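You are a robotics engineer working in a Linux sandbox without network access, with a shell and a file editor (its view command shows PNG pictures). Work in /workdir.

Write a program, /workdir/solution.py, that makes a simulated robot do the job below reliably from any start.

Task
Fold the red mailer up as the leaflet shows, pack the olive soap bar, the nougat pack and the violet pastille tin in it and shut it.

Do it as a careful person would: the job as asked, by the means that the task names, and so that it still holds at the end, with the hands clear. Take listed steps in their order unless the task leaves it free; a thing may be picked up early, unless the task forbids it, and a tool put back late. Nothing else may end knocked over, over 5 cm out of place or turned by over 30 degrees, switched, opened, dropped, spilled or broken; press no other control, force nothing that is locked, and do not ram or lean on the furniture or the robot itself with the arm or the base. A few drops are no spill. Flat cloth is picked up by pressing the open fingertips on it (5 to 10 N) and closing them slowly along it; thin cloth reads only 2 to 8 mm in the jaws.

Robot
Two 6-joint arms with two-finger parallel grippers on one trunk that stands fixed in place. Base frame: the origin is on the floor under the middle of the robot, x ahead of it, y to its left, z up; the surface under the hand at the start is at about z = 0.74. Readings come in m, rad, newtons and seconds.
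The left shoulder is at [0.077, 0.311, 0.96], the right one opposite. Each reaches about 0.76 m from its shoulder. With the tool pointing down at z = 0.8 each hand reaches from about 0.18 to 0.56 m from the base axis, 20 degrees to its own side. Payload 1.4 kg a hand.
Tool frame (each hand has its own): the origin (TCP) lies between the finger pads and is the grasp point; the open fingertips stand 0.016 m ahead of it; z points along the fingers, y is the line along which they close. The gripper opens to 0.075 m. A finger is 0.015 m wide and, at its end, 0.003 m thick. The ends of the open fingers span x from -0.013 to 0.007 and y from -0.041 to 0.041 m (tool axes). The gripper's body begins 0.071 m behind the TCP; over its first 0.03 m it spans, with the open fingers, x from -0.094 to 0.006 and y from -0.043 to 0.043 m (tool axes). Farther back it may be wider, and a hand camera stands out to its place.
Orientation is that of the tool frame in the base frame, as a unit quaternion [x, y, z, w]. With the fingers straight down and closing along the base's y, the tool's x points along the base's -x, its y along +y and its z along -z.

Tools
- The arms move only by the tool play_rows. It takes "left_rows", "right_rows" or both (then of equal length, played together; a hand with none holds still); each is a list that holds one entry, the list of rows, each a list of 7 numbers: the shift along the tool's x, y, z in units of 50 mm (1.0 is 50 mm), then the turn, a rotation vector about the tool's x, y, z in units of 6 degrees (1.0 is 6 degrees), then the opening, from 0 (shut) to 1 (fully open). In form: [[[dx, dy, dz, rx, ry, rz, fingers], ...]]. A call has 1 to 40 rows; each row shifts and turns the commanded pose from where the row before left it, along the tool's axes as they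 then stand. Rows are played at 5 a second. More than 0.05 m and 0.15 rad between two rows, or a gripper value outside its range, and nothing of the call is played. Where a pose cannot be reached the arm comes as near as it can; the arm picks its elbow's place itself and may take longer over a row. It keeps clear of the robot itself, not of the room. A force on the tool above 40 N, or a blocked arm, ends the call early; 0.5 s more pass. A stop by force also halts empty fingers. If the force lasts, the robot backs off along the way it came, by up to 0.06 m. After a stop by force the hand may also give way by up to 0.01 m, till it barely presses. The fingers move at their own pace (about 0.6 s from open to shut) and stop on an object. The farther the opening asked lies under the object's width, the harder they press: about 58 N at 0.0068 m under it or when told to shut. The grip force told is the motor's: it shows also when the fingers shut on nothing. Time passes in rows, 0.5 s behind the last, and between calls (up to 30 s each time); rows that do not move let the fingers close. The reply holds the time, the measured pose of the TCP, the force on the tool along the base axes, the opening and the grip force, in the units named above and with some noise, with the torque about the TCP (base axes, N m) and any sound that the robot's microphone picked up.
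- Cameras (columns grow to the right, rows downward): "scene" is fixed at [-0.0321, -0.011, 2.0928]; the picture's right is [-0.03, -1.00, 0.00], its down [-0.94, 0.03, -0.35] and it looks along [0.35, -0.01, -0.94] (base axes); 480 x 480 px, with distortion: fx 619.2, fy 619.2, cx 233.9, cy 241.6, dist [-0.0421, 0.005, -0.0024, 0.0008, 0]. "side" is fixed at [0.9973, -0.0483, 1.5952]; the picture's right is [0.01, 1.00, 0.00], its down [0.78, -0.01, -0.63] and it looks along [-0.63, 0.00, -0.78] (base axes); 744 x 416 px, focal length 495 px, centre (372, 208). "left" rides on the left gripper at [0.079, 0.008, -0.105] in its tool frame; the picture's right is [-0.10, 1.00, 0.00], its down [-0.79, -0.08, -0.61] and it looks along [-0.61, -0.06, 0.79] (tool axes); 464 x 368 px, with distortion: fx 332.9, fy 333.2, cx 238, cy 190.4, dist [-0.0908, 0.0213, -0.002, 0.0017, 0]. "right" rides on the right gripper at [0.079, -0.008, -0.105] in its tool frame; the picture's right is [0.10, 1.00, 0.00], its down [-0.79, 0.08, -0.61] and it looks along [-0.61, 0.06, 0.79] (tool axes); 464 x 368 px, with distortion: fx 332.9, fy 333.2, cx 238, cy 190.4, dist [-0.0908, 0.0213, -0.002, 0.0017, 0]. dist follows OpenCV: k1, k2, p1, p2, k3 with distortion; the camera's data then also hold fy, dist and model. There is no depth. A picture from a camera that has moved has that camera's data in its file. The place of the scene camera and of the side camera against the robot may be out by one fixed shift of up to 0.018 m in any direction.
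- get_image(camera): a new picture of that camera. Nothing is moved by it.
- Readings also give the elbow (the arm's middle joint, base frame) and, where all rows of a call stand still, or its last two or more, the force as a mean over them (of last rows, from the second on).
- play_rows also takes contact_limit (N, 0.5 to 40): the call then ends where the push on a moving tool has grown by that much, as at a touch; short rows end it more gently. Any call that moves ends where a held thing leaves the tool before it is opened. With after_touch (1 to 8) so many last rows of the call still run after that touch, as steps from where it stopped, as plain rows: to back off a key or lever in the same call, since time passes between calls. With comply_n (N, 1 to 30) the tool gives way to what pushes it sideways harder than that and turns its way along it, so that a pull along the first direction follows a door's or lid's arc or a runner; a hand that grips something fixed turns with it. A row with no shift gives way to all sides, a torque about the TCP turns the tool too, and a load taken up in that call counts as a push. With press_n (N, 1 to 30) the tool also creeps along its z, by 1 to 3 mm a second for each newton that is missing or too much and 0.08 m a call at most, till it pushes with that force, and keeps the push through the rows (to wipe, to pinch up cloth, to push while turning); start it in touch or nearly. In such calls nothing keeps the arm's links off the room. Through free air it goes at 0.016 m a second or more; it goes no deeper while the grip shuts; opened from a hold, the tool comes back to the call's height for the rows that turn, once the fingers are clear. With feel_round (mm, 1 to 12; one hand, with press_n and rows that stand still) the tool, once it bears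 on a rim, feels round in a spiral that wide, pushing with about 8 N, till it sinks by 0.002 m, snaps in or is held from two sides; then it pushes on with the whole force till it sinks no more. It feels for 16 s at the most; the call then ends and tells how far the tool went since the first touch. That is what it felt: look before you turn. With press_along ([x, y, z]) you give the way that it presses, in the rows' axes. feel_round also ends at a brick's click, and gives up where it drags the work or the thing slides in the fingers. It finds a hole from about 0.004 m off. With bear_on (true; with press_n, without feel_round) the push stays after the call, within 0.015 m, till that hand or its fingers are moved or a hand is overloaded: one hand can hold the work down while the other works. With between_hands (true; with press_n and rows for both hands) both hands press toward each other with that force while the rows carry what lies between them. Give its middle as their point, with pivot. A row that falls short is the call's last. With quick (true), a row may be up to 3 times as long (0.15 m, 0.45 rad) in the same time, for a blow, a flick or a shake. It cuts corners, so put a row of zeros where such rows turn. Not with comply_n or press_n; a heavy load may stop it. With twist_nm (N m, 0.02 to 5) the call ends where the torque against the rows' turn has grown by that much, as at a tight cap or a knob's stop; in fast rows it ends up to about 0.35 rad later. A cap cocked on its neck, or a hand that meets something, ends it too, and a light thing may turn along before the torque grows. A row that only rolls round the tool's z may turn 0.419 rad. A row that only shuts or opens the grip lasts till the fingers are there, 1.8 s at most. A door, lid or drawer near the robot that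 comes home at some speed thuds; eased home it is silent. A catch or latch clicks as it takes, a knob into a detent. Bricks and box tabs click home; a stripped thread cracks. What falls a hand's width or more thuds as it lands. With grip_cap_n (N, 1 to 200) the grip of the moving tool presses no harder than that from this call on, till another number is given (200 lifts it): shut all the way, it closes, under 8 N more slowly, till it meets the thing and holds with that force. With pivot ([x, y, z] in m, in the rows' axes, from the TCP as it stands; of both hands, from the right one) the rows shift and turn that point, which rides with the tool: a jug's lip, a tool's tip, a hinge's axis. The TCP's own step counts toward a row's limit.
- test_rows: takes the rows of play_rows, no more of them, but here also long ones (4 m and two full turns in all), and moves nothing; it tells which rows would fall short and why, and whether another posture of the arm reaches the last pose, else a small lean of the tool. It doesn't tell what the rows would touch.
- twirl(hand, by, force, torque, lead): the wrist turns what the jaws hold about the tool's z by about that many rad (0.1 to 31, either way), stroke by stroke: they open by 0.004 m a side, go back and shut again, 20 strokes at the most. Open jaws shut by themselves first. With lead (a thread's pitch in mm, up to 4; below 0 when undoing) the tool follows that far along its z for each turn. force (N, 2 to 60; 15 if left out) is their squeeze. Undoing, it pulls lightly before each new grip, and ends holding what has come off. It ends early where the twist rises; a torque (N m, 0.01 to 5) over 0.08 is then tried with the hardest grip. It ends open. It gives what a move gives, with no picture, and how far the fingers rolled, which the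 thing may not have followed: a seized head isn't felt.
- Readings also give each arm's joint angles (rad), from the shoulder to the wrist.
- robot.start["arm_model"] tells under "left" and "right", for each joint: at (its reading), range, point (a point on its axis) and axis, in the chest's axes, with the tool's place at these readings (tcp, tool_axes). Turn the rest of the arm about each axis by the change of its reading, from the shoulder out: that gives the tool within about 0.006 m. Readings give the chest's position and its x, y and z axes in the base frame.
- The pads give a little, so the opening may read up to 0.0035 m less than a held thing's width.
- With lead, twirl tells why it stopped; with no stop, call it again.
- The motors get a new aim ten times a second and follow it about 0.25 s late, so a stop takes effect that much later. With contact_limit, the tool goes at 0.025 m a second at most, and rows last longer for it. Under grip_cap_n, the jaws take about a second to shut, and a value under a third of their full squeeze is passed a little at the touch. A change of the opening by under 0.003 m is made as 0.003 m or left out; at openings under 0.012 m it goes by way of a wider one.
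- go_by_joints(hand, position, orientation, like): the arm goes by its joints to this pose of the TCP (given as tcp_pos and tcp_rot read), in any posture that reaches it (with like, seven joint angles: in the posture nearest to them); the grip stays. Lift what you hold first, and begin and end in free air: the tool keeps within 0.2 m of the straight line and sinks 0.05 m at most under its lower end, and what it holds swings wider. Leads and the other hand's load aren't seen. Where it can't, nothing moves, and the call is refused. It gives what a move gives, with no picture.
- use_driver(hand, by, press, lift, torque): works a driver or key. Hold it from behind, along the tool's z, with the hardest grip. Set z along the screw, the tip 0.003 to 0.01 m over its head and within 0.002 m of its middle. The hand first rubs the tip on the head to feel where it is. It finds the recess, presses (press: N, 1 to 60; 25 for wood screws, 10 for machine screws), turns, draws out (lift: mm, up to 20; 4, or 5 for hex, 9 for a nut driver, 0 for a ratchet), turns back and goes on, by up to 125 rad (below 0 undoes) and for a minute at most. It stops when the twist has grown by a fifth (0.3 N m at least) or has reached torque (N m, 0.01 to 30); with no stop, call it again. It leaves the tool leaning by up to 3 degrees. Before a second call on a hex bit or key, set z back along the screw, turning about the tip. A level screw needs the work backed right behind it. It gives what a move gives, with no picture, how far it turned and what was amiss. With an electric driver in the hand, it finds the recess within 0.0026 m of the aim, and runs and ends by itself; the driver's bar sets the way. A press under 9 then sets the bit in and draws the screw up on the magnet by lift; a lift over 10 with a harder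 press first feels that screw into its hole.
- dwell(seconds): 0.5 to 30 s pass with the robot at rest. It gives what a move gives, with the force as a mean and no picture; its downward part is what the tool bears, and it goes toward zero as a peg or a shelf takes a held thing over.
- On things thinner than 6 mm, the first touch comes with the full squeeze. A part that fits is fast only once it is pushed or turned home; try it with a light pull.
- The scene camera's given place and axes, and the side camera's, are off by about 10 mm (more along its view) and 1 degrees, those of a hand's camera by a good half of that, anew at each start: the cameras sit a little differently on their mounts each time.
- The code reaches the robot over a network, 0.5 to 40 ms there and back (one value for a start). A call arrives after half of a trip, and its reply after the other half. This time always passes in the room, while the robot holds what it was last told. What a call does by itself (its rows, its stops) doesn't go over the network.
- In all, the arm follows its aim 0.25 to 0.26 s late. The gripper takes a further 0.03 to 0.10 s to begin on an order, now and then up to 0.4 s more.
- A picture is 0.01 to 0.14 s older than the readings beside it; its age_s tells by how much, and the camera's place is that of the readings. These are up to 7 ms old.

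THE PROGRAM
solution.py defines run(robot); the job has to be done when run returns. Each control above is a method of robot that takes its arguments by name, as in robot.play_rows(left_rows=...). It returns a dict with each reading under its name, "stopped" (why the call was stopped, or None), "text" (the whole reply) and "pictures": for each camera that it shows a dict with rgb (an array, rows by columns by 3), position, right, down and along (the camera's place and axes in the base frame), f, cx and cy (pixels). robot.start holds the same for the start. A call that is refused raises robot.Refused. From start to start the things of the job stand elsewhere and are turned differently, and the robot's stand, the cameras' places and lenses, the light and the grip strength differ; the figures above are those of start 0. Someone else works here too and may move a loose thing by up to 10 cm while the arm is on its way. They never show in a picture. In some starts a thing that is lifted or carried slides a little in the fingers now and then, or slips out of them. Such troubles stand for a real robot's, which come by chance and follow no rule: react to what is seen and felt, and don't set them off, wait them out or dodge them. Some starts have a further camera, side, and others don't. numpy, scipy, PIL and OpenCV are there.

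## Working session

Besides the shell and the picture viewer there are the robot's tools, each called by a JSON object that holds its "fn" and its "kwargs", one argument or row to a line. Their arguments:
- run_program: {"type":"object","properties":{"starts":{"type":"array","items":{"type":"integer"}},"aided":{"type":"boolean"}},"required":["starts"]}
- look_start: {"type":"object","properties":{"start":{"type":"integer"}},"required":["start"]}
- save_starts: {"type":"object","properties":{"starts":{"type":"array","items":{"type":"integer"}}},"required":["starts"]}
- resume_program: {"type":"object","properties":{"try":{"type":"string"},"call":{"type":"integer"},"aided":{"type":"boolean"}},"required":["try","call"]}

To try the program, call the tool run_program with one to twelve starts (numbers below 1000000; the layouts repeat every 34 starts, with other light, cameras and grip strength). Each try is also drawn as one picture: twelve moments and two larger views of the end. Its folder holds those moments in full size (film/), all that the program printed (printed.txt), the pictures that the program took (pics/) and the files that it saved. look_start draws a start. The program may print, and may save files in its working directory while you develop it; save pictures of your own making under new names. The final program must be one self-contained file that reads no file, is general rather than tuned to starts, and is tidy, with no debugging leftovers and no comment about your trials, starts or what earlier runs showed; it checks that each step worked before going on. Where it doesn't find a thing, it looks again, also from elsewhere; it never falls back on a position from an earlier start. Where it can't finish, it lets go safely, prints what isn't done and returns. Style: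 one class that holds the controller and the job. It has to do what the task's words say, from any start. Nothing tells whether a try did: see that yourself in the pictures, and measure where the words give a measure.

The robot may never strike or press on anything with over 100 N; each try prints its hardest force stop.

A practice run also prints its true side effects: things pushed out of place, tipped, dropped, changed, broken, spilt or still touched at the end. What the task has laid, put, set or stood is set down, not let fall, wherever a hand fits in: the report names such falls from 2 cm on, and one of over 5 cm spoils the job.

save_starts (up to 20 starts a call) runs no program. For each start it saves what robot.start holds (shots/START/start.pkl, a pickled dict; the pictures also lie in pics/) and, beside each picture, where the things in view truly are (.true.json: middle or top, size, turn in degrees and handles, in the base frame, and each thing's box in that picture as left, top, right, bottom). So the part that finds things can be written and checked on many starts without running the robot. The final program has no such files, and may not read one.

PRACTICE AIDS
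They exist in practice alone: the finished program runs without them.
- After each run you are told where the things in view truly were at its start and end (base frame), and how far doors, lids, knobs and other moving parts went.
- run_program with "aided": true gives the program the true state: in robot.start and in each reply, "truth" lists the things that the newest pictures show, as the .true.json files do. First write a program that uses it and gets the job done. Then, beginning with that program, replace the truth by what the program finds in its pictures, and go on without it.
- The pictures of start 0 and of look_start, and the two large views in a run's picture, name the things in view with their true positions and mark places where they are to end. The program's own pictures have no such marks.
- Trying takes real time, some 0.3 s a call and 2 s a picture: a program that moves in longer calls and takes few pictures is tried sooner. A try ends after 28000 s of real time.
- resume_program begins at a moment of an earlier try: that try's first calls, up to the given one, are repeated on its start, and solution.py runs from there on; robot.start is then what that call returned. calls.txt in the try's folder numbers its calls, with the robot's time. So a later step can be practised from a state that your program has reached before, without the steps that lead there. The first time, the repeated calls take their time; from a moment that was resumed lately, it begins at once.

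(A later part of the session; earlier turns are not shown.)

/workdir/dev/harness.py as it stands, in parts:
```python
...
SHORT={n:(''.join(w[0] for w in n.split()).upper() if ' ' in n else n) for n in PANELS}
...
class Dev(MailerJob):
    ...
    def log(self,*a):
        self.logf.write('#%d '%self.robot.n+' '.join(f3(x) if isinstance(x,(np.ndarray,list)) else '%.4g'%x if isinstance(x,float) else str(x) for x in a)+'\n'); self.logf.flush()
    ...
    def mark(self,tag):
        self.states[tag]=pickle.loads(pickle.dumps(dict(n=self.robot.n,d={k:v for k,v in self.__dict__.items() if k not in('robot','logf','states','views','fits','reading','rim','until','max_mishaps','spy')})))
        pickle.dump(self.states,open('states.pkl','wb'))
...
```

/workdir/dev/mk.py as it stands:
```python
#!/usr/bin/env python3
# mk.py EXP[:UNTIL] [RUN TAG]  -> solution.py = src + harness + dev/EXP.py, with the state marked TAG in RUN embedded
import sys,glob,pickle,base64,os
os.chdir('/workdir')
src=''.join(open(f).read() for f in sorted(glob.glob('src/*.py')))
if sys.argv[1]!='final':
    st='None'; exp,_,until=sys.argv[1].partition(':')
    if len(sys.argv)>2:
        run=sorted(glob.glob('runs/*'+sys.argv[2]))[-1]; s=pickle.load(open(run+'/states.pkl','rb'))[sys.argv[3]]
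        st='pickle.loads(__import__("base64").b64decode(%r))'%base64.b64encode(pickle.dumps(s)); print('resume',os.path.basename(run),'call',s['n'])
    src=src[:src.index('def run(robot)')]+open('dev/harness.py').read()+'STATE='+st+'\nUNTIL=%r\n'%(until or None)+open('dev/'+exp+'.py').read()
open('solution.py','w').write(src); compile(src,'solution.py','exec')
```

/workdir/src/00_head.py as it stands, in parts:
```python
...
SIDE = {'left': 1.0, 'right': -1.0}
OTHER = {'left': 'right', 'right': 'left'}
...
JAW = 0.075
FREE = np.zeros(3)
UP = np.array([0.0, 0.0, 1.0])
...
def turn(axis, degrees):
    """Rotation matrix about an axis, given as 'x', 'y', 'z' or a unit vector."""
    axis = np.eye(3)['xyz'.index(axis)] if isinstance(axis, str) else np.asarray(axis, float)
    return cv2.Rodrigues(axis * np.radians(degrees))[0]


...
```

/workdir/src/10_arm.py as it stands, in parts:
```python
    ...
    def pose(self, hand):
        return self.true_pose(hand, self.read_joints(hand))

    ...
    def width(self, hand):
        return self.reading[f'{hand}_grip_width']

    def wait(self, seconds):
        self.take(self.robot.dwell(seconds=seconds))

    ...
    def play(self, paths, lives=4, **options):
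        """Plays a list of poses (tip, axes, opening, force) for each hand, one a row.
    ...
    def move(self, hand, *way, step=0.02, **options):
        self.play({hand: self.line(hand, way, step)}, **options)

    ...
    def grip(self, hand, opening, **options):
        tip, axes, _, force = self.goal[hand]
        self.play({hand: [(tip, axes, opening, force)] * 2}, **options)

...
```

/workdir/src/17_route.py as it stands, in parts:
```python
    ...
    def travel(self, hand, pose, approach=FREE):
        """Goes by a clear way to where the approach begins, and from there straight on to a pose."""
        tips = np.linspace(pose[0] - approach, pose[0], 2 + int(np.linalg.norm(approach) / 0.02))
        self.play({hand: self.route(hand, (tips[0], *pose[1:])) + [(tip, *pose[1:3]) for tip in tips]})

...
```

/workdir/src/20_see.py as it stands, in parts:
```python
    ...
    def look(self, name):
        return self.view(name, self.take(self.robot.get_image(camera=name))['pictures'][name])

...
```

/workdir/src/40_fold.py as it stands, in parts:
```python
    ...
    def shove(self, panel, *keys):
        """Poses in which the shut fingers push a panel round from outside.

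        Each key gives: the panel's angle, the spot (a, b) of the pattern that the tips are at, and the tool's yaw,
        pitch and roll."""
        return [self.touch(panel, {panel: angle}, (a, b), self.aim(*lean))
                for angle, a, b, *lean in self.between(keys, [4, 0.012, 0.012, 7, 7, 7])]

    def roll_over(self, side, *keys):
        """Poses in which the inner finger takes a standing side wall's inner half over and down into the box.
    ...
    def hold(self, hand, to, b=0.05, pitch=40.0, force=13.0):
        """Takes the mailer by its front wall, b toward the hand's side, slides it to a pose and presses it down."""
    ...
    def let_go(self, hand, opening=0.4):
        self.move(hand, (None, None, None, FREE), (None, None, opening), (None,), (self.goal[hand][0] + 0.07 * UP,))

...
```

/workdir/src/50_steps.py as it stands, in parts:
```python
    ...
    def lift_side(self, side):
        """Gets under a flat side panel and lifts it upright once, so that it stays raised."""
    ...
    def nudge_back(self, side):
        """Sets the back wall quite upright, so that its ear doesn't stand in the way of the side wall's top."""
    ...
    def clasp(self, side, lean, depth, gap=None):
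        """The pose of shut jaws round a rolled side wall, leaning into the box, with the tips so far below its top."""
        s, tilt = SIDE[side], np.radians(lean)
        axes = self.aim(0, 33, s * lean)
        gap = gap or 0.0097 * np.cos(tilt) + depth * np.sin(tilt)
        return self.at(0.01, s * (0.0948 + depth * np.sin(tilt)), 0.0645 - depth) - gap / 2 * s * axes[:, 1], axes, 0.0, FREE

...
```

```bash
cd /workdir && dev/lg 070 6 'locking right' | head -3| cut -c1-600;  dev/lg 070 2 'locking right' | head -3| cut -c1-700; dev/lg 070 15 'left ears' | head -8 | cut -c1-600; dev/lg 070 18 'left ears' | cut -c1-600
```

```text
== 070_start6
#204 13 locking right wall | = B(412 9 -0) | = B(416 67 -8) | = B(417 67 -8) RFE=85 RO=49 | = B(419 67 -9) back=84 RFE=90/85 RBE=90/83 RO=90 RT=77/90 RI=102/90 | ~ SOUND click, click | = B(418 65 -9) RO=?/87 RT=?/99 RI=?/87
#251 14 locking left wall | = B(418 65 -9) back=88 RT=93/99 RI=86 | = B(439 -17 8) front=90 | = B(440 -17 7) LO=48 | = B(442 -17 7) LFE=90/85 LBE=90/85 LO=90 LT=69/89 LI=109/90 | = B(442 -17 7) LO=?/88 LT=?/91 LI=?/90
== 070_start2
#217 13 locking right wall | = B(421 -14 -8) | = B(447 -40 -16) front=90 | = B(447 -40 -16) RFE=86 RO=49 | = B(449 -39 -16) front=85 back=83 RFE=82/86 RO=51/90 RT=46/90 RI=66/90 | = B(449 -40 -16) RO=?/48 RT=?/34 RI=?/78
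#265 14 locking right wall | = B(449 -40 -16) RI=66/77 | = B(451 -42 -16) front=89 RI=66/77 | = B(452 -41 -16) front=85 RO=23/91 RT=37/90 RI=54/90 | = B(412 -81 -23) d(-39 -40 -7) RO=?/15 RT=?/84 RI=54/90
== 070_start15
#134 11 folding left ears | = B(406 -5 -31) back=84 LBE=-6/-1 | = B(413 -35 -0) d(3 5 -0) back=80 RBE=-6/-1 | = B(412 -36 -0) back=73 LFE=80 LBE=82
#159 12 folding right ears | = B(413 -36 -0) | = B(413 -7 -1) d(3 -7 -1) | = B(413 -4 -1) RFE=80 RBE=80/85
#185 13 locking right wall | = B(413 -4 -1) | = B(419 36 -9) front=89 | = B(419 37 -9) RFE=86 RO=48 | = B(419 38 -9) back=82 RO=51/88 RT=44/90 RI=66/90 | = B(419 38 -9) RO=?/49 RT=?/30 RI=?/79
#233 14 locking right wall | = B(419 38 -9) front=85 RI=66/78 | = B(419 38 -8) front=89 RI=66/77 | = B(419 40 -8) RFE=80/85 RO=21/86 RT=36/90 RI=56/90 | = B(409 36 -14) d(-10 -4 -6) RO=?/15 RT=?/68 RI=?/21
#268 15 locking right wall | = B(409 36 -14) | = B(419 38 -9) | = B(419 39 -9) RT=34/68 RI=53/24
#285 !! While locking the right wall: the right side panel slid off the finger | = B(380 66 -15) d(-39 28 -6) LFE=65
#301 19 locking right wall | = B(388 61 -16) d(7 -6 -2) front=82 | = B(417 43 -8) front=90 back=77 | = B(416 44 -8) RO=17/12 RT=36/61 RI=54/32
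== 070_start18
#131 10 folding left ears | = B(469 87 -25) back=84 LFE=-9/0 LBE=-5/-1 | = B(444 56 4) d(4 6 -0) front=89 back=80 RBE=-5/-1 | = B(444 56 4) back=72 LFE=83 LBE=80/84
#157 11 folding right ears | = B(445 56 4) | = B(443 73 -1) d(3 -7 -1) | = B(442 74 -1) RFE=80 RBE=86
#183 12 locking right wall | = B(443 74 -1) | = B(454 68 -12) | = B(454 68 -12) RFE=85 RO=48 | ~ SOUND click, click | ~ STOP [('right', "row 1: the arm can't take that pose from this posture; short by .0 m and .07 rad")] | = B(454 67 -11) back=88 RFE=90/84 RO=90 RT=80/90 RI=99/90 | = B(455 68 -11) RO=?/89 RT=?/95 RI=?/90
#238 13 locking left wall | = B(456 69 -11) e(1 -0 1) RT=90/95 RI=89
#247 !! While locking the left wall: the front wall is not in the jaws | = B(455 72 -14) e(1 0 1)
#261 17 locking left wall | = B(456 72 -14) e(2 0 1) front=89/98 RFE=90/79 RBE=90/80 RT=90/102
#269 !! While locking the left wall: the front wall is not in the jaws | = B(463 71 -10) d(8 -1 4) e(2 -1 1)
#283 21 locking left wall | = B(464 71 -10) e(3 -1 1) RFE=90/78 RBE=90/79 RT=90/104
#290 !! While locking the left wall: the front wall is not in the jaws | = B(481 76 -10) d(18 5 -0) e(4 -1 2)
#303 25 locking left wall | = B(485 79 -10) e(5 -0 2) RFE=90/80 RT=90/106 | = B(468 24 16) d(8 4 0) e(3 2 1) tilt2 RFE=90/80 RBE=90/78 RT=90/106 | = B(467 22 16) e(2 1 1) LO=48 RFE=90/80 RBE=90/79 RT=90/106 | ~ SOUND click, click | = B(465 22 16) LFE=90/84 LBE=90/82 LO=90 LT=76/92 LI=103/92 RT=90/107 | = B(465 26 16) e(-0 5 1) LO=?/91 LT=92 LI=?/92
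#350 26 packing soap bar | = B(464 26 15) e(-1 5 0) LI=88 RFE=90/77 RT=90/107 | = B(453 58 0) d(13 -2 0) e(1 3 0)
#364 !! While packing the soap bar: the soap bar is out of reach | ABORT mishaps | clock 691.1 real 1034 cpu 74
```

```bash
cd /workdir && dev/tr 070_start15 186 232 r; ls runs/070_start15/pics | sed -n 1,200p | tr '\n' ' ' | cut -c1-1800; cat runs/070_start15/calls.txt | sed -n 200,232p | cut -c1-120
```

```text
#193 r at [-7 -217 14] err [0 -2 -0] F [1 -0 1] cmdF [0 0 0] w 41.0
#194 r at [-8 -217 13] err [-1 -1 -1] F [-3 -1 1] cmdF [0 0 0] w 41.0
#195 r at [-7 -217 12] err [0 -1 -2] F [-2 -0 0] cmdF [0 0 0] w 41.0
#196 r at [-9 -215 14] err [-1 1 -0] F [-5 -2 0] cmdF [0 0 0] w 41.0
#197 r at [-6 -214 16] err [1 1 2] F [5 1 -2] cmdF [0 0 0] w 41.0
#198 r at [-8 -216 14] err [-0 -0 -1] F [4 2 -1] cmdF [0 0 0] w 41.0
#199 r at [-4 -214 6] err [4 -6 -0] F [3 -2 5] cmdF [-0 2 -5] w 41.0
#200 r at [-5 -204 7] err [3 4 0] F [-1 -5 1] cmdF [0 6 -4] w 41.4
#201 r at [1 -201 30] err [0 2 2] F [-0 -3 -4] cmdF [0 3 -0] w 38.4
#202 r at [0 -64 119] err [1 2 5] F [-1 -4 0] cmdF [-0 1 -0] w 32.7
#203 r at [0 -64 119] err [1 2 5] F [-1 -3 1] cmdF [-0 1 -0] w 32.7
#204 r at [-2 -175 123] err [-1 -1 -0] F [-1 1 -1] cmdF [0 0 0] w 32.7
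#207 r at [118 -113 116] err [1 -3 -0] F [6 -0 -1] cmdF [0 0 0] w 0.0
#208 r at [98 -111 129] err [0 -1 4] F [-7 -0 1] cmdF [0 0 0] w 0.0
#209 r at [107 -164 157] err [-0 -1 4] F [-7 2 0] cmdF [0 0 0] w 0.0
#210 r at [-2 -185 59] err [-2 -1 1] F [-2 -2 2] cmdF [0 0 0] w 0.0
#211 r at [1 -86 28] err [1 -7 0] F [-0 -2 2] cmdF [0 -2 -1] w 44.8
#212 r at [6 -90 23] err [-4 -7 -3] F [-2 -0 1] cmdF [0 -2 -1] w 44.8
#213 r at [9 -93 25] err [-1 -4 1] F [-3 -3 3] cmdF [0 0 0] w 17.1
#214 r at [8 -90 25] err [-2 1 -1] F [-2 -4 0] cmdF [0 0 0] w 8.4
#215 r at [7 -89 25] err [-3 2 -2] F [-1 -1 0] cmdF [0 0 0] w 12.5
#216 r at [7 -90 25] err [-3 1 -1] F [-0 -0 -0] cmdF [0 0 0] w 8.7
#217 r at [10 -86 40] err [0 9 15] F [-4 -10 9] cmdF [0 0 0] w 10.3
#218 r at [11 -90 32] err [1 5 8] F [-0 -2 3] cmdF [0 0 0] w 14.4
#219 r at [11 -91 28] err [1 4 4] F [-0 1 1] cmdF [0 0 0] w 45.6
#220 r at [8 -96 91] err [-2 -1 -3] F [-0 1 -1] cmdF [0 0 0] w 59.7
#221 r at [9 -96 92] err [-1 -1 -3] F [-1 -1 0] cmdF [0 0 0] w 59.7
#222 r at [9 -96 92] err [-1 -1 -2] F [0 1 -1] cmdF [0 0 0] w 59.7
#223 r at [-0 -88 82] err [-0 0 -0] F [1 3 0] cmdF [0 0 0] w 0.0
#227 r at [1 -88 81] err [1 0 5] F [0 0 2] cmdF [0 0 0] w 0.0
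#228 r at [0 -88 76] err [0 1 0] F [-1 -2 1] cmdF [0 0 0] w 0.0
#229 r at [-2 -79 67] err [-2 10 -2] F [-1 1 19] cmdF [0 0 -16] w 0.0
#230 r at [-2 -88 113] err [-2 0 -6] F [1 1 -1] cmdF [0 0 0] w 0.0
000_left.json 000_left.png 000_right.json 000_right.png 000_scene.json 000_scene.png 000_side.json 000_side.png 004_scene.json 004_scene.png 005_side.json 005_side.png 007_left.json 007_left.png 010_left.json 010_left.png 012_left.json 012_left.png 015_left.json 015_left.png 017_left.json 017_left.png 020_left.json 020_left.png 024_right.json 024_right.png 026_right.json 026_right.png 029_right.json 029_right.png 031_right.json 031_right.png 034_right.json 034_right.png 037_right.json 037_right.png 040_scene.json 040_scene.png 041_side.json 041_side.png 042_scene.json 042_scene.png 043_side.json 043_side.png 044_scene.json 044_scene.png 045_side.json 045_side.png 046_scene.json 046_scene.png 047_side.json 047_side.png 049_right.json 049_right.png 072_scene.json 072_scene.png 073_side.json 073_side.png 084_scene.json 084_scene.png 085_side.json 085_side.png 094_scene.json 094_scene.png 095_side.json 095_side.png 104_scene.json 104_scene.png 105_side.json 105_side.png 107_scene.json 107_scene.png 108_side.json 108_side.png 132_scene.json 132_scene.png 133_side.json 133_side.png 136_scene.json 136_scene.png 137_side.json 137_side.png 142_scene.json 142_scene.png 143_side.json 143_side.png 145_scene.json 145_scene.png 146_side.json 146_side.png 160_scene.json 160_scene.png 161_side.json 161_side.png 163_scene.json 163_scene.png 164_side.json 164_side.png 167_scene.json 167_scene.png 168_side.json 168_side.png 185_left.json 185_left.png 187_scene.json 187_scene.png 188_side.json 188_side.png 190_scene.json 190_scene.png 191_side.json 191_side.png 194_scene.json 194_scene.png 195_side.json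 195_side.png 213_right.json 213_right.png 215_scene.json 215_scene.png 216_side.json 216_side.png 218_scene.json 218_scene.png 219_side.json 219_side.png 222_scene.json 222_scene.png 223_si
200 468.6 s play_rows
201 471.5 s play_rows
202 476.7 s play_rows
203 481.2 s dwell
204 485.6 s play_rows
205 485.6 s get_image
206 485.6 s get_image
207 492.8 s play_rows
208 496.3 s play_rows
209 497.7 s play_rows
210 501.8 s play_rows
211 510.4 s play_rows
212 511.3 s play_rows
213 512.5 s play_rows
214 514.4 s play_rows
215 515.8 s play_rows
216 516.9 s play_rows
217 517.8 s play_rows
218 519.0 s play_rows
219 520.1 s play_rows
220 522.2 s play_rows
221 525.0 s play_rows
222 529.0 s play_rows
223 530.1 s play_rows
224 530.2 s get_image
225 530.2 s get_image
226 530.2 s get_image
227 531.4 s play_rows
228 532.2 s play_rows
229 534.1 s play_rows
230 536.0 s play_rows
231 539.7 s play_rows
232 539.7 s get_image
```

```bash
cd /workdir && dev/tr 070_start6 224 250 r
```

```text
#224 r at [96 -111 123] err [-1 -1 -3] F [-7 -1 0] cmdF [0 0 0] w 0.0
#225 r at [105 -163 150] err [-2 -1 -3] F [-7 1 0] cmdF [0 0 0] w 0.0
#226 r at [-2 -189 55] err [-2 -4 -2] F [-0 -1 1] cmdF [0 0 0] w 0.0
#227 r at [1 -86 27] err [1 -6 -1] F [0 0 1] cmdF [-0 -2 -1] w 42.5
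#228 r at [4 -89 23] err [-6 -5 -3] F [-2 1 2] cmdF [-0 -2 -1] w 42.5
#229 r at [7 -92 25] err [-3 -3 -0] F [-6 -10 2] cmdF [0 0 0] w 17.0
#230 r at [7 -90 24] err [-3 1 -2] F [-5 -8 1] cmdF [0 0 0] w 8.5
#231 r at [9 -89 25] err [-1 2 -1] F [-1 -1 1] cmdF [0 0 0] w 12.5
#232 r at [8 -90 25] err [-2 1 -2] F [-0 0 1] cmdF [0 0 0] w 8.8
#233 r at [10 -87 38] err [-0 8 13] F [-6 -12 6] cmdF [0 0 0] w 10.5
#234 r at [11 -92 25] err [1 3 1] F [1 0 2] cmdF [0 0 0] w 15.8
#235 r at [12 -93 26] err [2 2 2] F [-0 0 1] cmdF [0 0 0] w 44.7
#236 r at [9 -99 86] err [-1 -4 -8] F [-2 -3 -1] cmdF [0 0 0] w 59.7
#237 r at [9 -99 86] err [-1 -4 -8] F [0 -1 -1] cmdF [0 0 0] w 59.7
#238 r at [9 -98 87] err [-1 -3 -8] F [-0 -1 -2] cmdF [0 0 0] w 59.7
#239 r at [-2 -92 77] err [-2 -3 -5] F [1 3 0] cmdF [0 0 0] w 0.0
#243 r at [1 -91 75] err [1 -3 -1] F [-0 1 0] cmdF [0 0 0] w 0.0
#244 r at [-1 -89 75] err [-1 -1 -1] F [-2 -2 -0] cmdF [0 0 0] w 0.0
#245 r at [-0 -87 76] err [-0 1 0] F [-1 -2 2] cmdF [0 0 0] w 0.0
#246 r at [1 -88 76] err [1 0 0] F [-0 -1 1] cmdF [0 0 0] w 0.0
#247 r at [-1 -90 65] err [-1 -1 -4] F [-1 1 18] cmdF [0 0 -16] w 0.0
#248 r at [2 -91 115] err [2 -2 -4] F [1 -1 -1] cmdF [0 0 0] w 0.0
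```

```bash
cd /workdir && dev/tr 070_start18 239 292 r; dev/tr 070_start6 252 262 r; dev/tx 070_start18 246 247 | cut -c1-900; cat dev/mont.py; cat src/22_track.py
```

```text
#239 r at [-45 -48 77] err [2 2 -2] F [2 2 2] cmdF [0 0 0] w 30.0
#240 r at [-44 -48 77] err [2 2 -2] F [3 1 1] cmdF [0 0 0] w 30.0
#241 r at [-44 -48 77] err [3 2 -2] F [1 1 -1] cmdF [0 0 0] w 30.0
#242 r at [-43 -47 82] err [3 3 3] F [5 3 -1] cmdF [0 0 0] w 30.0
#243 r at [-45 -47 81] err [1 3 2] F [-4 -3 0] cmdF [0 0 0] w 30.0
#244 r at [-44 -48 79] err [3 2 0] F [-2 -1 1] cmdF [0 0 0] w 30.0
#247 r at [-41 -38 50] err [9 12 10] F [-0 -0 2] cmdF [0 0 0] w 0.0
#250 r at [-43 -41 45] err [-2 -3 -5] F [-0 0 2] cmdF [0 0 0] w 19.0
#251 r at [-45 -76 132] err [-6 -4 -14] F [2 2 -2] cmdF [0 0 0] w 19.0
#252 r at [-44 -75 132] err [-6 -3 -15] F [-0 -0 -0] cmdF [0 0 0] w 19.0
#262 r at [-50 -54 67] err [-6 -4 -12] F [1 -1 3] cmdF [0 0 0] w 30.0
#263 r at [-45 -53 71] err [-2 -3 -7] F [1 2 -1] cmdF [0 0 0] w 30.0
#264 r at [-42 -49 82] err [1 1 3] F [-1 0 -1] cmdF [0 0 0] w 30.0
#265 r at [-43 -50 81] err [0 0 2] F [-4 -5 1] cmdF [0 0 0] w 30.0
#266 r at [-43 -51 78] err [1 -1 -1] F [-5 -3 0] cmdF [0 0 0] w 30.0
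#269 r at [-45 -34 67] err [4 16 27] F [-2 -4 8] cmdF [0 0 0] w 0.0
#272 r at [-45 -42 47] err [-0 -8 -20] F [2 2 2] cmdF [0 0 0] w 19.0
#273 r at [-43 -81 131] err [-3 -12 -31] F [-1 -2 -1] cmdF [0 0 0] w 19.0
#274 r at [-43 -81 131] err [-3 -12 -31] F [-0 -0 -1] cmdF [0 0 0] w 19.0
#284 r at [-49 -66 52] err [-6 -16 -27] F [0 -1 1] cmdF [0 0 0] w 30.0
#285 r at [-48 -55 72] err [-4 -5 -7] F [-3 -3 -0] cmdF [0 0 0] w 30.0
#286 r at [-41 -50 80] err [2 0 1] F [-1 -1 -0] cmdF [0 0 0] w 30.0
#287 r at [-42 -50 80] err [1 0 1] F [-0 0 -0] cmdF [0 0 0] w 30.0
#290 r at [-42 -37 67] err [6 13 28] F [-1 -2 5] cmdF [0 0 0] w 0.0
#252 r at [-54 -48 81] err [0 2 2] F [2 3 0] cmdF [0 0 0] w 30.0
#253 r at [-55 -51 77] err [-1 -1 -3] F [5 4 -1] cmdF [0 0 0] w 30.0
#254 r at [-55 -52 77] err [-1 -2 -3] F [-0 -1 -1] cmdF [0 0 0] w 30.0
#255 r at [-52 -47 83] err [2 3 3] F [-3 -2 0] cmdF [0 0 0] w 30.0
#256 r at [-53 -49 81] err [2 1 1] F [0 1 -0] cmdF [0 0 0] w 30.0
#257 r at [-52 -51 79] err [3 -1 -1] F [-2 -1 2] cmdF [0 0 0] w 30.0
#260 r at [-53 -52 44] err [1 -2 4] F [0 -0 1] cmdF [0 0 0] w 2.5
#261 r at [-53 -52 41] err [1 -2 2] F [-2 0 19] cmdF [0 0 -13] w 2.5
#246
taken
#247
clock: 533.8
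left_tcp_pos: [0.26, 0.439, 0.9867]
left_tcp_rot: [-0.009, 1.0, -0.011, 0.005]
left_ft_force: [1.1, 1.3, 0.6]
left_mean force: [1.03, 0.17, 0.21]
left_torque: [0.01, -0.04, -0.03]
left_grip_width: 0.0295
left_grip_force: 0.1
left_joint angles: [-0.536, 0.035, 0.0, 1.763, 1.346, 1.546, -0.518]
left_elbow: [0.0849, 0.315, 1.2238]
right_tcp_pos: [0.4077, 0.032, 0.8059]
right_tcp_rot: [-0.574, 0.723, 0.271, 0.271]
right_ft_force: [-0.5, -0.3, 2.4]
right_mean force: [0.24, -0.24, 2.08]
right_torque: [0.1, -0.01, -0.02]
right_grip_width: 0.0
right_grip_force: 42.2
right_joint angles: [0.62, 0.653, 0.0, 1.813, 0.084, 1.016, -0.55]
right_elbow: [0.2072, -0.1948, 1.1701]
right joints allow a turn about the tool's z of: [2.618, -1.396]
chest position: [0.0, 0.0, 0.9601]
chest axes: [[1.0, 0.0, 0.0], [0.0, 1.0, 0.0], [0.0, 0.0, 1.0]]
import sys,glob,os,cv2,numpy as np
# usage: mont.py run cols scale [patterns]
run=sorted(glob.glob('/workdir/runs/*'+sys.argv[1]+'*'))[-1] if sys.argv[1]!='-' else sorted(glob.glob('/workdir/runs/*'))[-1]
cols=int(sys.argv[2]); sc=float(sys.argv[3]); fs=[]
for p in sys.argv[4:] or ['*']:
    crop=None
    if ':' in p: p,c=p.split(':'); crop=[int(x) for x in c.split(',')]
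    fs+=[(f,crop) for f in sorted(glob.glob(run+'/pics/*'+p+'*.png')) if not os.path.basename(f).startswith('000') or '000' in p]
ims=[]
for f,c in fs:
    im=cv2.imread(f)
    if c: im=im[c[1]:c[3],c[0]:c[2]]
    im=cv2.resize(im,None,fx=sc,fy=sc,interpolation=cv2.INTER_CUBIC if sc>1 else cv2.INTER_AREA)
    cv2.putText(im,os.path.basename(f)[:-4],(3,14),0,.5,(0,255,255),1); ims.append(im)
H=max(i.shape[0] for i in ims); W=max(i.shape[1] for i in ims); rows=-(-len(ims)//cols)
out=np.zeros((rows*H,cols*W,3),'u1')
for k,i in enumerate(ims): out[k//cols*H:k//cols*H+i.shape[0],k%cols*W:k%cols*W+i.shape[1]]=i
cv2.imwrite('/workdir/tmp/m.png',out); print(run,len(ims),out.shape)

    # ------------------------------------------------------------------ following the mailer

    def overlap(self, views, box, fold):
        """The area (m^2, all views together) that is red inside the model's silhouette, less the area that isn't."""
        frames = self.frames(box, fold)
        return sum(float(cv2.sumElems(view['evidence'] * self.silhouette(view, frames))[0]) for view in views)

    def scan_creases(self, views, panels, expected):
        """Tries each of these creases at all angles; where the views can't tell, it stays as expected.

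        Where the floor is tilted, the back wall lies flat."""
        for panel in panels:
            angles = np.r_[expected[panel], self.fold[panel], np.arange(0 if panel == 'floor' else -10, 150, 5.0)]
            folds = [{**self.fold, panel: angle, **({'back': angle} if panel == 'floor' and angle else {})} for angle in angles]
            self.fold = max(folds, key=lambda fold: self.overlap(views, self.box, fold)
                            - 1.2e-4 * min(abs(fold[panel] - expected[panel]) / 30, 1))

    def scan_table(self, views):
        """Looks for the mailer, folded as it is thought to be, all round where it is thought to be."""
        view, half = views[0], 70
        centre = self.project(view, self.at(0, 0, 0.03))
        per_metre = np.array([self.project(view, self.at(0, 0, 0.03) + step) - centre for step in np.eye(3)[:2] / 100]) * 100
        padded = cv2.copyMakeBorder(view['evidence'], half, half, half, half, cv2.BORDER_CONSTANT, value=0)
        boxes = [self.box]
        for heading in self.box[2] + np.arange(-48, 49, 6):
            shape = self.silhouette(view, self.frames([*self.box[:2], heading])).astype('f')
            pixel = cv2.minMaxLoc(cv2.matchTemplate(padded, shape, cv2.TM_CCORR))[3]
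            boxes.append(np.r_[self.box[:2] + np.linalg.solve(per_metre.T, np.array(pixel) - half), heading])
        self.box = max(boxes, key=lambda box: self.overlap(views, box, self.fold) + 3e-4 * (box is boxes[0]))

    def fit_edges(self, views, doubtful):
        """Fits the mailer's pose and all its creases to the edges of the red, each as freely as it is in doubt."""
        panels = list(PANELS)[1:]
        start = np.r_[self.box, [self.fold[panel] for panel in panels]]
        slack = np.r_[0.006, 0.006, 3, [8 if panel in doubtful else 3 if abs(self.fold[panel]) > 15 else 1 for panel in panels]]

        def frames(state):
            return self.frames(state[:3], {**self.fold, **dict(zip(panels, state[3:]))})

        def errors(state):
            placed = frames(state)
            return np.concatenate([self.robust(self.misfit(view, placed, found) / noise) / 2
                                   for view, found, noise in matches] + [(state - start) / slack])

        state = start
        for reach in (7, 4, 2.5):
            matches = [(view, self.edges(view, frames(state), reach * view['zoom']), reach * view['zoom'] / 4)
                       for view in views]
            state = least_squares(errors, state, x_scale=slack, max_nfev=8).x
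        self.box = np.r_[state[:2], wrap(state[2])]
        self.fold.update(zip(panels, state[3:]))

    def fit_mailer(self, views, doubtful):
        """Fits the model to the views, once from where it is thought to be and once from a search all round."""
        for view in views:
            pixel = np.linalg.norm(self.at(0, 0, 0.03) - view['place']) / view['f']
            zoom = max(1, 0.0015 / pixel)
            closed = cv2.morphologyEx((view['red'] | view['hidden']).astype('u1'), cv2.MORPH_CLOSE,
                                      np.ones((2 * int(1.5 * zoom) + 3,) * 2, 'u1'))
            outside = ~binary_fill_holes(closed)
            evidence = view['red'] - (0.5 + 0.5 * view['ground']) * outside
            view.update(zoom=zoom, evidence=(evidence * pixel ** 2).astype('f'), ground=~(view['red'] | view['hidden']))
        box, expected, fits = self.box, self.fold, []
        for moved in (False, True):
            self.box, self.fold = box, dict(expected)
            if moved:
                self.scan_table(views)
            self.scan_creases(views, doubtful, expected)
            self.scan_table(views)
            self.scan_creases(views, doubtful, expected)
            self.fit_edges(views, doubtful)
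            fits.append((self.overlap(views, self.box, self.fold) - 1e-4 * moved, self.box, self.fold))
            if not doubtful:
                break
        _, self.box, self.fold = max(fits, key=lambda fit: fit[0])

    def track(self, *doubtful, hand=None):
        """Looks where the mailer is and how it is folded; the creases named may be far from what was expected."""
        self.fit_mailer([self.look(name) for name in self.fixed + [hand] * bool(hand)], doubtful)

    def inspect(self, hand, *doubtful):
        """As track, with a close look by one hand at its own side of the mailer; that hand then stands clear."""
        view = self.gaze(hand, self.at(0, 0.1 * SIDE[hand], 0.03), 0.26, self.box[2] - SIDE[hand] * np.array([90, 70, 50, 30]))
        self.park(hand)
        self.fit_mailer([self.look(name) for name in self.fixed] + [view] * bool(view), doubtful)
```

```bash
cd /workdir && cat > dev/w1.py <<'EOF'
def A(J,tag,side='right'):
    n=J.robot.n
    for c in ('side','scene'): J.look(c)
    J.log(' ',tag,*['%s=%.1f'%(SHORT[k],J.T[k]['now']) for k in ('front','back',side+' front ear',side+' back ear',side+' outer',side+' top',side+' inner') if J.age.get(k,0)>n],'t%g'%J.T['red mailer']['tilt'],'w%.1f'%(J.width(side)*1e3),np.round(turn('z',-J.box[2])@(J.pose(side)[0]-J.goal[side][0])*1e3))
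def experiment(J):
    self=J; side='right'; s=SIDE[side]; panel=f'{side} outer'
    self.hold(OTHER[side], self.stations[f'{side} wall']); A(J,'held')
    self.lift_side(side); A(J,'lifted'); J.mark('lifted')
    self.nudge_back(side); A(J,'nudged'); J.mark('nudged')
    path = self.shove(panel, (self.fold[panel] - 14, 0, 0.2 * s, 0, 33, -52 * s), (60, 0, 0.197 * s, 0, 33, -42 * s),(90, 0, 0.197 * s, 0, 33, -20 * s))
    self.travel(side, path[0], 0.04 * path[0][1][:, 2])
    self.play({side:path}); A(J,'O90')
    K=[(0, 0.034, 0, 20, 2), (30, 0.034, 0.5, 20, 3.5), (60, 0.034, 0.76, 18, 3), (90, 0.036, 0.7, 10, 3),(120, 0.042, 0.68, -4, 3), (150, 0.05, 0.58, -14, 2)]
    for a,b in zip(K,K[1:]): self.play({side:self.roll_over(side,a,b)}); A(J,'roll%d'%b[0])
    self.fold.update({panel: 90, f'{side} top': 90, f'{side} inner': 90})
    self.move(side, (*self.clasp(side, 14, 0.034, 0.04)[:2], 0.58), step=0.008); A(J,'astride'); J.mark('astride')
    self.play({side: [self.clasp(side, 14, 0.036, 0.03)] * 3}, grip_cap_n=45); A(J,'closed')
    self.move(side, self.clasp(side, 14, 0.038)); A(J,'closed2')
    self.grip(side, (self.width(side) + 0.004) / JAW); A(J,'ajar')
    self.move(side, (*self.clasp(side, 2, 0.038)[:2],0.0135/JAW), step=0.003); A(J,'unrolled')
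    self.grip(side, 0.0); A(J,'shut')
    self.move(side, self.clasp(side, 14, 0.038), step=0.003); A(J,'rolled')
    self.grip(side, (self.width(side) + 0.004) / JAW); A(J,'ajar')
    self.grip(side, 0.6, grip_cap_n=200); A(J,'open')
EOF
python3 dev/mk.py w1 070_start15 13
```

```text
resume 070_start15 call 185
```

{"fn": "resume_program", "kwargs": {
  "try": "070_start15",
  "call": 185,
  "aided": true
}}

```text
start 15: the program ran to its end; ended at 522 s after 74 calls; force stops 0; side effects: gift mailer front is still touched; picture: runs/071_start15/film.png
truly, at the start (base frame, m): red mailer middle [0.355, -0.054, 0.741], turned -61.0 degrees; olive soap bar middle [0.279, 0.228, 0.748], turned 19.0 degrees; red mailer inside top [0.358, -0.052, 0.743], turned -61.0 degrees; nougat pack middle [0.569, -0.164, 0.748], turned -170.0 degrees; violet pastille tin middle [0.601, 0.228, 0.748], turned 90.0 degrees; red mailer front wall middle [0.28, -0.095, 0.741], turned to 0.0 degrees (shut 90.0, open 0.0); red mailer right front ear middle [0.336, -0.194, 0.741], turned to -0.0 degrees (shut 90.0, open 0.0); red mailer right outer wall middle [0.415, -0.164, 0.741], turned to -0.0 degrees (shut 90.0, open 0.0); red mailer back wall middle [0.43, -0.013, 0.741], turned to -0.0 degrees (shut 90.0, open 0.0); red mailer left front ear middle [0.227, 0.005, 0.741], turned to -0.0 degrees (shut 90.0, open 0.0); red mailer right wall top middle [0.432, -0.194, 0.741], turned to 0.0 degrees (shut 90.0, open 0.0); red mailer left outer wall middle [0.295, 0.055, 0.741], turned to -0.0 degrees (shut 90.0, open 0.0); red mailer right back ear middle [0.483, -0.113, 0.741], turned to 0.0 degrees (shut 90.0, open 0.0); red mailer left inner wall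 middle [0.262, 0.116, 0.741], turned to 0.0 degrees (shut 90.0, open 0.0); red mailer left wall top middle [0.278, 0.086, 0.741], turned to 0.0 degrees (shut 90.0, open 0.0); red mailer right inner wall middle [0.448, -0.224, 0.741], turned to 0.0 degrees (shut 90.0, open 0.0)
truly, at the end (base frame, m): red mailer middle [0.418, 0.037, 0.743], turned -98.0 degrees; olive soap bar middle [0.279, 0.228, 0.748], turned 19.0 degrees; nougat pack middle [0.49, -0.317, 0.748], turned 91.0 degrees; violet pastille tin middle [0.601, 0.228, 0.748], turned 90.0 degrees; red mailer right inner wall middle [0.405, -0.048, 0.778], turned to 104.5 degrees (shut 90.0, open 0.0); red mailer right outer wall middle [0.404, -0.055, 0.776], turned to 89.7 degrees (shut 90.0, open 0.0); red mailer right wall top middle [0.405, -0.051, 0.808], turned to 74.6 degrees (shut 90.0, open 0.0); red mailer right back ear middle [0.438, -0.057, 0.777], turned to 89.5 degrees (shut 90.0, open 0.0); red mailer right front ear middle [0.375, -0.047, 0.775], turned to 89.5 degrees (shut 90.0, open 0.0); red mailer left front ear middle [0.401, 0.135, 0.772], turned to 80.3 degrees (shut 90.0, open 0.0); red mailer front wall middle [0.364, 0.045, 0.774], turned to 89.0 degrees (shut 90.0, open 0.0); red mailer left back ear middle [0.465, 0.125, 0.774], turned to 81.8 degrees (shut 90.0, open 0.0); red mailer left outer wall middle [0.436, 0.161, 0.742], turned to 1.0 degrees (shut 90.0, open 0.0); red mailer right lid wing middle [0.468, -0.075, 0.86], turned to 1.5 degrees (shut 90.0, open 0.0); red mailer back wall middle [0.475, 0.029, 0.774], turned to 83.4 degrees (shut 90.0, open 0.0); red mailer left wall top middle [0.441, 0.195, 0.742], turned to -0.2 degrees (shut 90.0, open 0.0)
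truly, parts that move: red mailer front wall turns from 90 (shut) to 0 (open) degrees: 0 at the start, -0.4 to 145.4 on the way, 89 at the end; red mailer right front ear turns from 90 (shut) to 0 (open) degrees: -0 at the start, -20.1 to 135.5 on the way, 89.5 at the end; red mailer right outer wall turns from 90 (shut) to 0 (open) degrees: -0 at the start, -0 to 90.4 on the way, 89.7 at the end; red mailer back wall turns from 90 (shut) to 0 (open) degrees: -0 at the start, -0 to 144 on the way, 83.4 at the end; red mailer left front ear turns from 90 (shut) to 0 (open) degrees: -0 at the start, -20.1 to 136.1 on the way, 80.3 at the end; red mailer right wall top turns from 90 (shut) to 0 (open) degrees: 0 at the start, 0 to 88.5 on the way, 74.6 at the end; red mailer left outer wall turns from 90 (shut) to 0 (open) degrees: -0 at the start, -0 to 5.3 on the way, 1 at the end; red mailer right back ear turns from 90 (shut) to 0 (open) degrees: 0 at the start, -17.3 to 134.9 on the way, 89.5 at the end
```

```bash
cd /workdir; cat $(ls -d runs/* | tail -1)/log.txt | cut -c1-200
```

```text
#190 = B(413 -4 -1) 
#194 = B(417 36 -9) 
#196   held front=89.0 back=71.6 RFE=79.9 RBE=79.7 t0 w74.9 [-0 -2 -1]
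#206 = B(417 37 -9)  RFE=85 RO=48
#208   lifted front=88.9 back=71.6 RFE=85.2 RO=48.4 RT=1.4 RI=1.4 t0 w32.7 [0 0 -4]
#213   nudged front=89.0 back=84.8 RI=1.4 t0 w0.0 [-0 0 -0]
#217   O90 front=89.0 RFE=89.1 RBE=88.6 RO=85.9 RT=2.4 RI=2.0 t0 w0.0 [-0 -4 -3]
#220   roll30 front=89.0 RFE=90.0 RBE=90.1 RO=90.4 RT=25.2 RI=13.7 t0 w37.2 [-1 7 3]
#223   roll60 front=89.0 RFE=89.9 RBE=90.0 RO=90.4 RT=52.5 RI=13.5 t0 w57.4 [-1 6 -0]
#226   roll90 front=89.0 back=82.1 RFE=89.8 RBE=89.8 RO=90.3 RT=76.3 RI=21.5 t0 w51.7 [-1 0 -3]
#229   roll120 front=89.1 back=82.8 RFE=89.7 RBE=89.7 RO=90.1 RT=82.1 RI=49.9 t0 w51.7 [-1 -7 -7]
#232   roll150 front=89.1 back=83.4 RFE=89.5 RBE=89.5 RO=89.8 RT=87.5 RI=69.2 t0 w44.5 [-0 -7 -2]
#235   astride front=89.1 back=83.5 RFE=89.5 RBE=89.4 RO=89.6 RT=88.5 RI=73.3 t0 w44.5 [-5 -7 -4]
#238   closed front=88.9 back=83.6 RFE=90.0 RBE=90.0 RO=90.4 RT=68.1 RI=111.9 t0 w17.5 [-2 -4 -2]
#241   closed2 front=88.9 back=83.5 RFE=90.0 RBE=90.0 RO=90.4 RT=63.7 RI=116.1 t1 w15.2 [-2 3 2]
#244   ajar front=89.1 back=83.4 RFE=89.6 RBE=89.6 RO=90.1 RT=67.3 RI=107.2 t1 w19.4 [-2 6 6]
#247   unrolled front=89.0 back=83.4 RFE=89.5 RBE=89.5 RO=89.9 RT=71.0 RI=108.0 t0 w12.2 [-1 0 -3]
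#250   shut front=89.0 back=83.4 RFE=89.9 RBE=90.0 RO=90.4 RT=71.2 RI=108.9 t0 w8.7 [-1 0 -3]
#253   rolled front=89.1 back=83.4 RFE=90.0 RBE=90.0 RO=90.4 RT=74.8 RI=105.4 t5 w10.3 [1 8 14]
#256   ajar front=89.1 back=83.4 RFE=90.0 RBE=90.0 RO=90.4 RT=75.1 RI=105.1 t2 w15.2 [0 4 4]
#259   open front=89.0 back=83.4 RFE=89.5 RBE=89.5 RO=89.7 RT=74.6 RI=104.5 t1 w45.2 [1 4 5]
#259 clock 522 real 196 cpu 5
```

```bash
cd /workdir && sed -i '/^def experiment/,$d' dev/w1.py && cp dev/w1.py dev/wA.py && cat >> dev/w1.py <<'EOF'
def experiment(J):
    self=J; side='right'; s=SIDE[side]; panel=f'{side} outer'
    J.wait(8); A(J,'waited')
    path = self.shove(panel, (self.fold[panel] - 14, 0, 0.2 * s, 0, 33, -52 * s), (60, 0, 0.197 * s, 0, 33, -42 * s),(90, 0, 0.197 * s, 0, 33, -20 * s))
    self.travel(side, path[0], 0.04 * path[0][1][:, 2]); A(J,'there')
    K=[(0, 0.034, 0, 20, 2), (30, 0.034, 0.5, 20, 3.5), (60, 0.034, 0.76, 18, 3), (90, 0.036, 0.7, 10, 3),(120, 0.042, 0.68, -4, 3), (150, 0.05, 0.58, -14, 2)]
    self.play({side:path+self.roll_over(side,*K)}); A(J,'roll150')
    for i in range(3): J.wait(4); A(J,'dwell')
    self.fold.update({panel: 90, f'{side} top': 90, f'{side} inner': 90})
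    self.move(side, (*self.clasp(side, 14, 0.034, 0.04)[:2], 0.58), step=0.008); A(J,'astride'); J.mark('astride')
    self.play({side: [self.clasp(side, 14, 0.036, 0.03)] * 3}, grip_cap_n=45); A(J,'closed')
    w=self.width(side)
    self.move(side, (*self.clasp(side, 14, 0.038)[:2],(w+.002)/JAW),(*self.clasp(side, 2, 0.036)[:2],0.0125/JAW), step=0.003); A(J,'unrolled')
    self.grip(side, 0.0); A(J,'shut')
    self.move(side, (*self.clasp(side, 14, 0.036)[:3],-6*UP), step=0.003); A(J,'rolled')
    self.move(side, (*self.clasp(side, 20, 0.036)[:2],0.013/JAW), step=0.003); A(J,'rolled2')
    self.move(side, (*self.clasp(side, 25, 0.036)[:2],0.017/JAW), step=0.003); A(J,'rolled3')
    self.move(side, (None,None,0.026/JAW,FREE)); A(J,'ajar')
    self.grip(side, 0.6, grip_cap_n=200); A(J,'open')
    self.let_go(side,.8); A(J,'off'); J.mark('off')
EOF
python3 dev/mk.py w1 071_start15 nudged
```

```text
resume 071_start15 call 213
```

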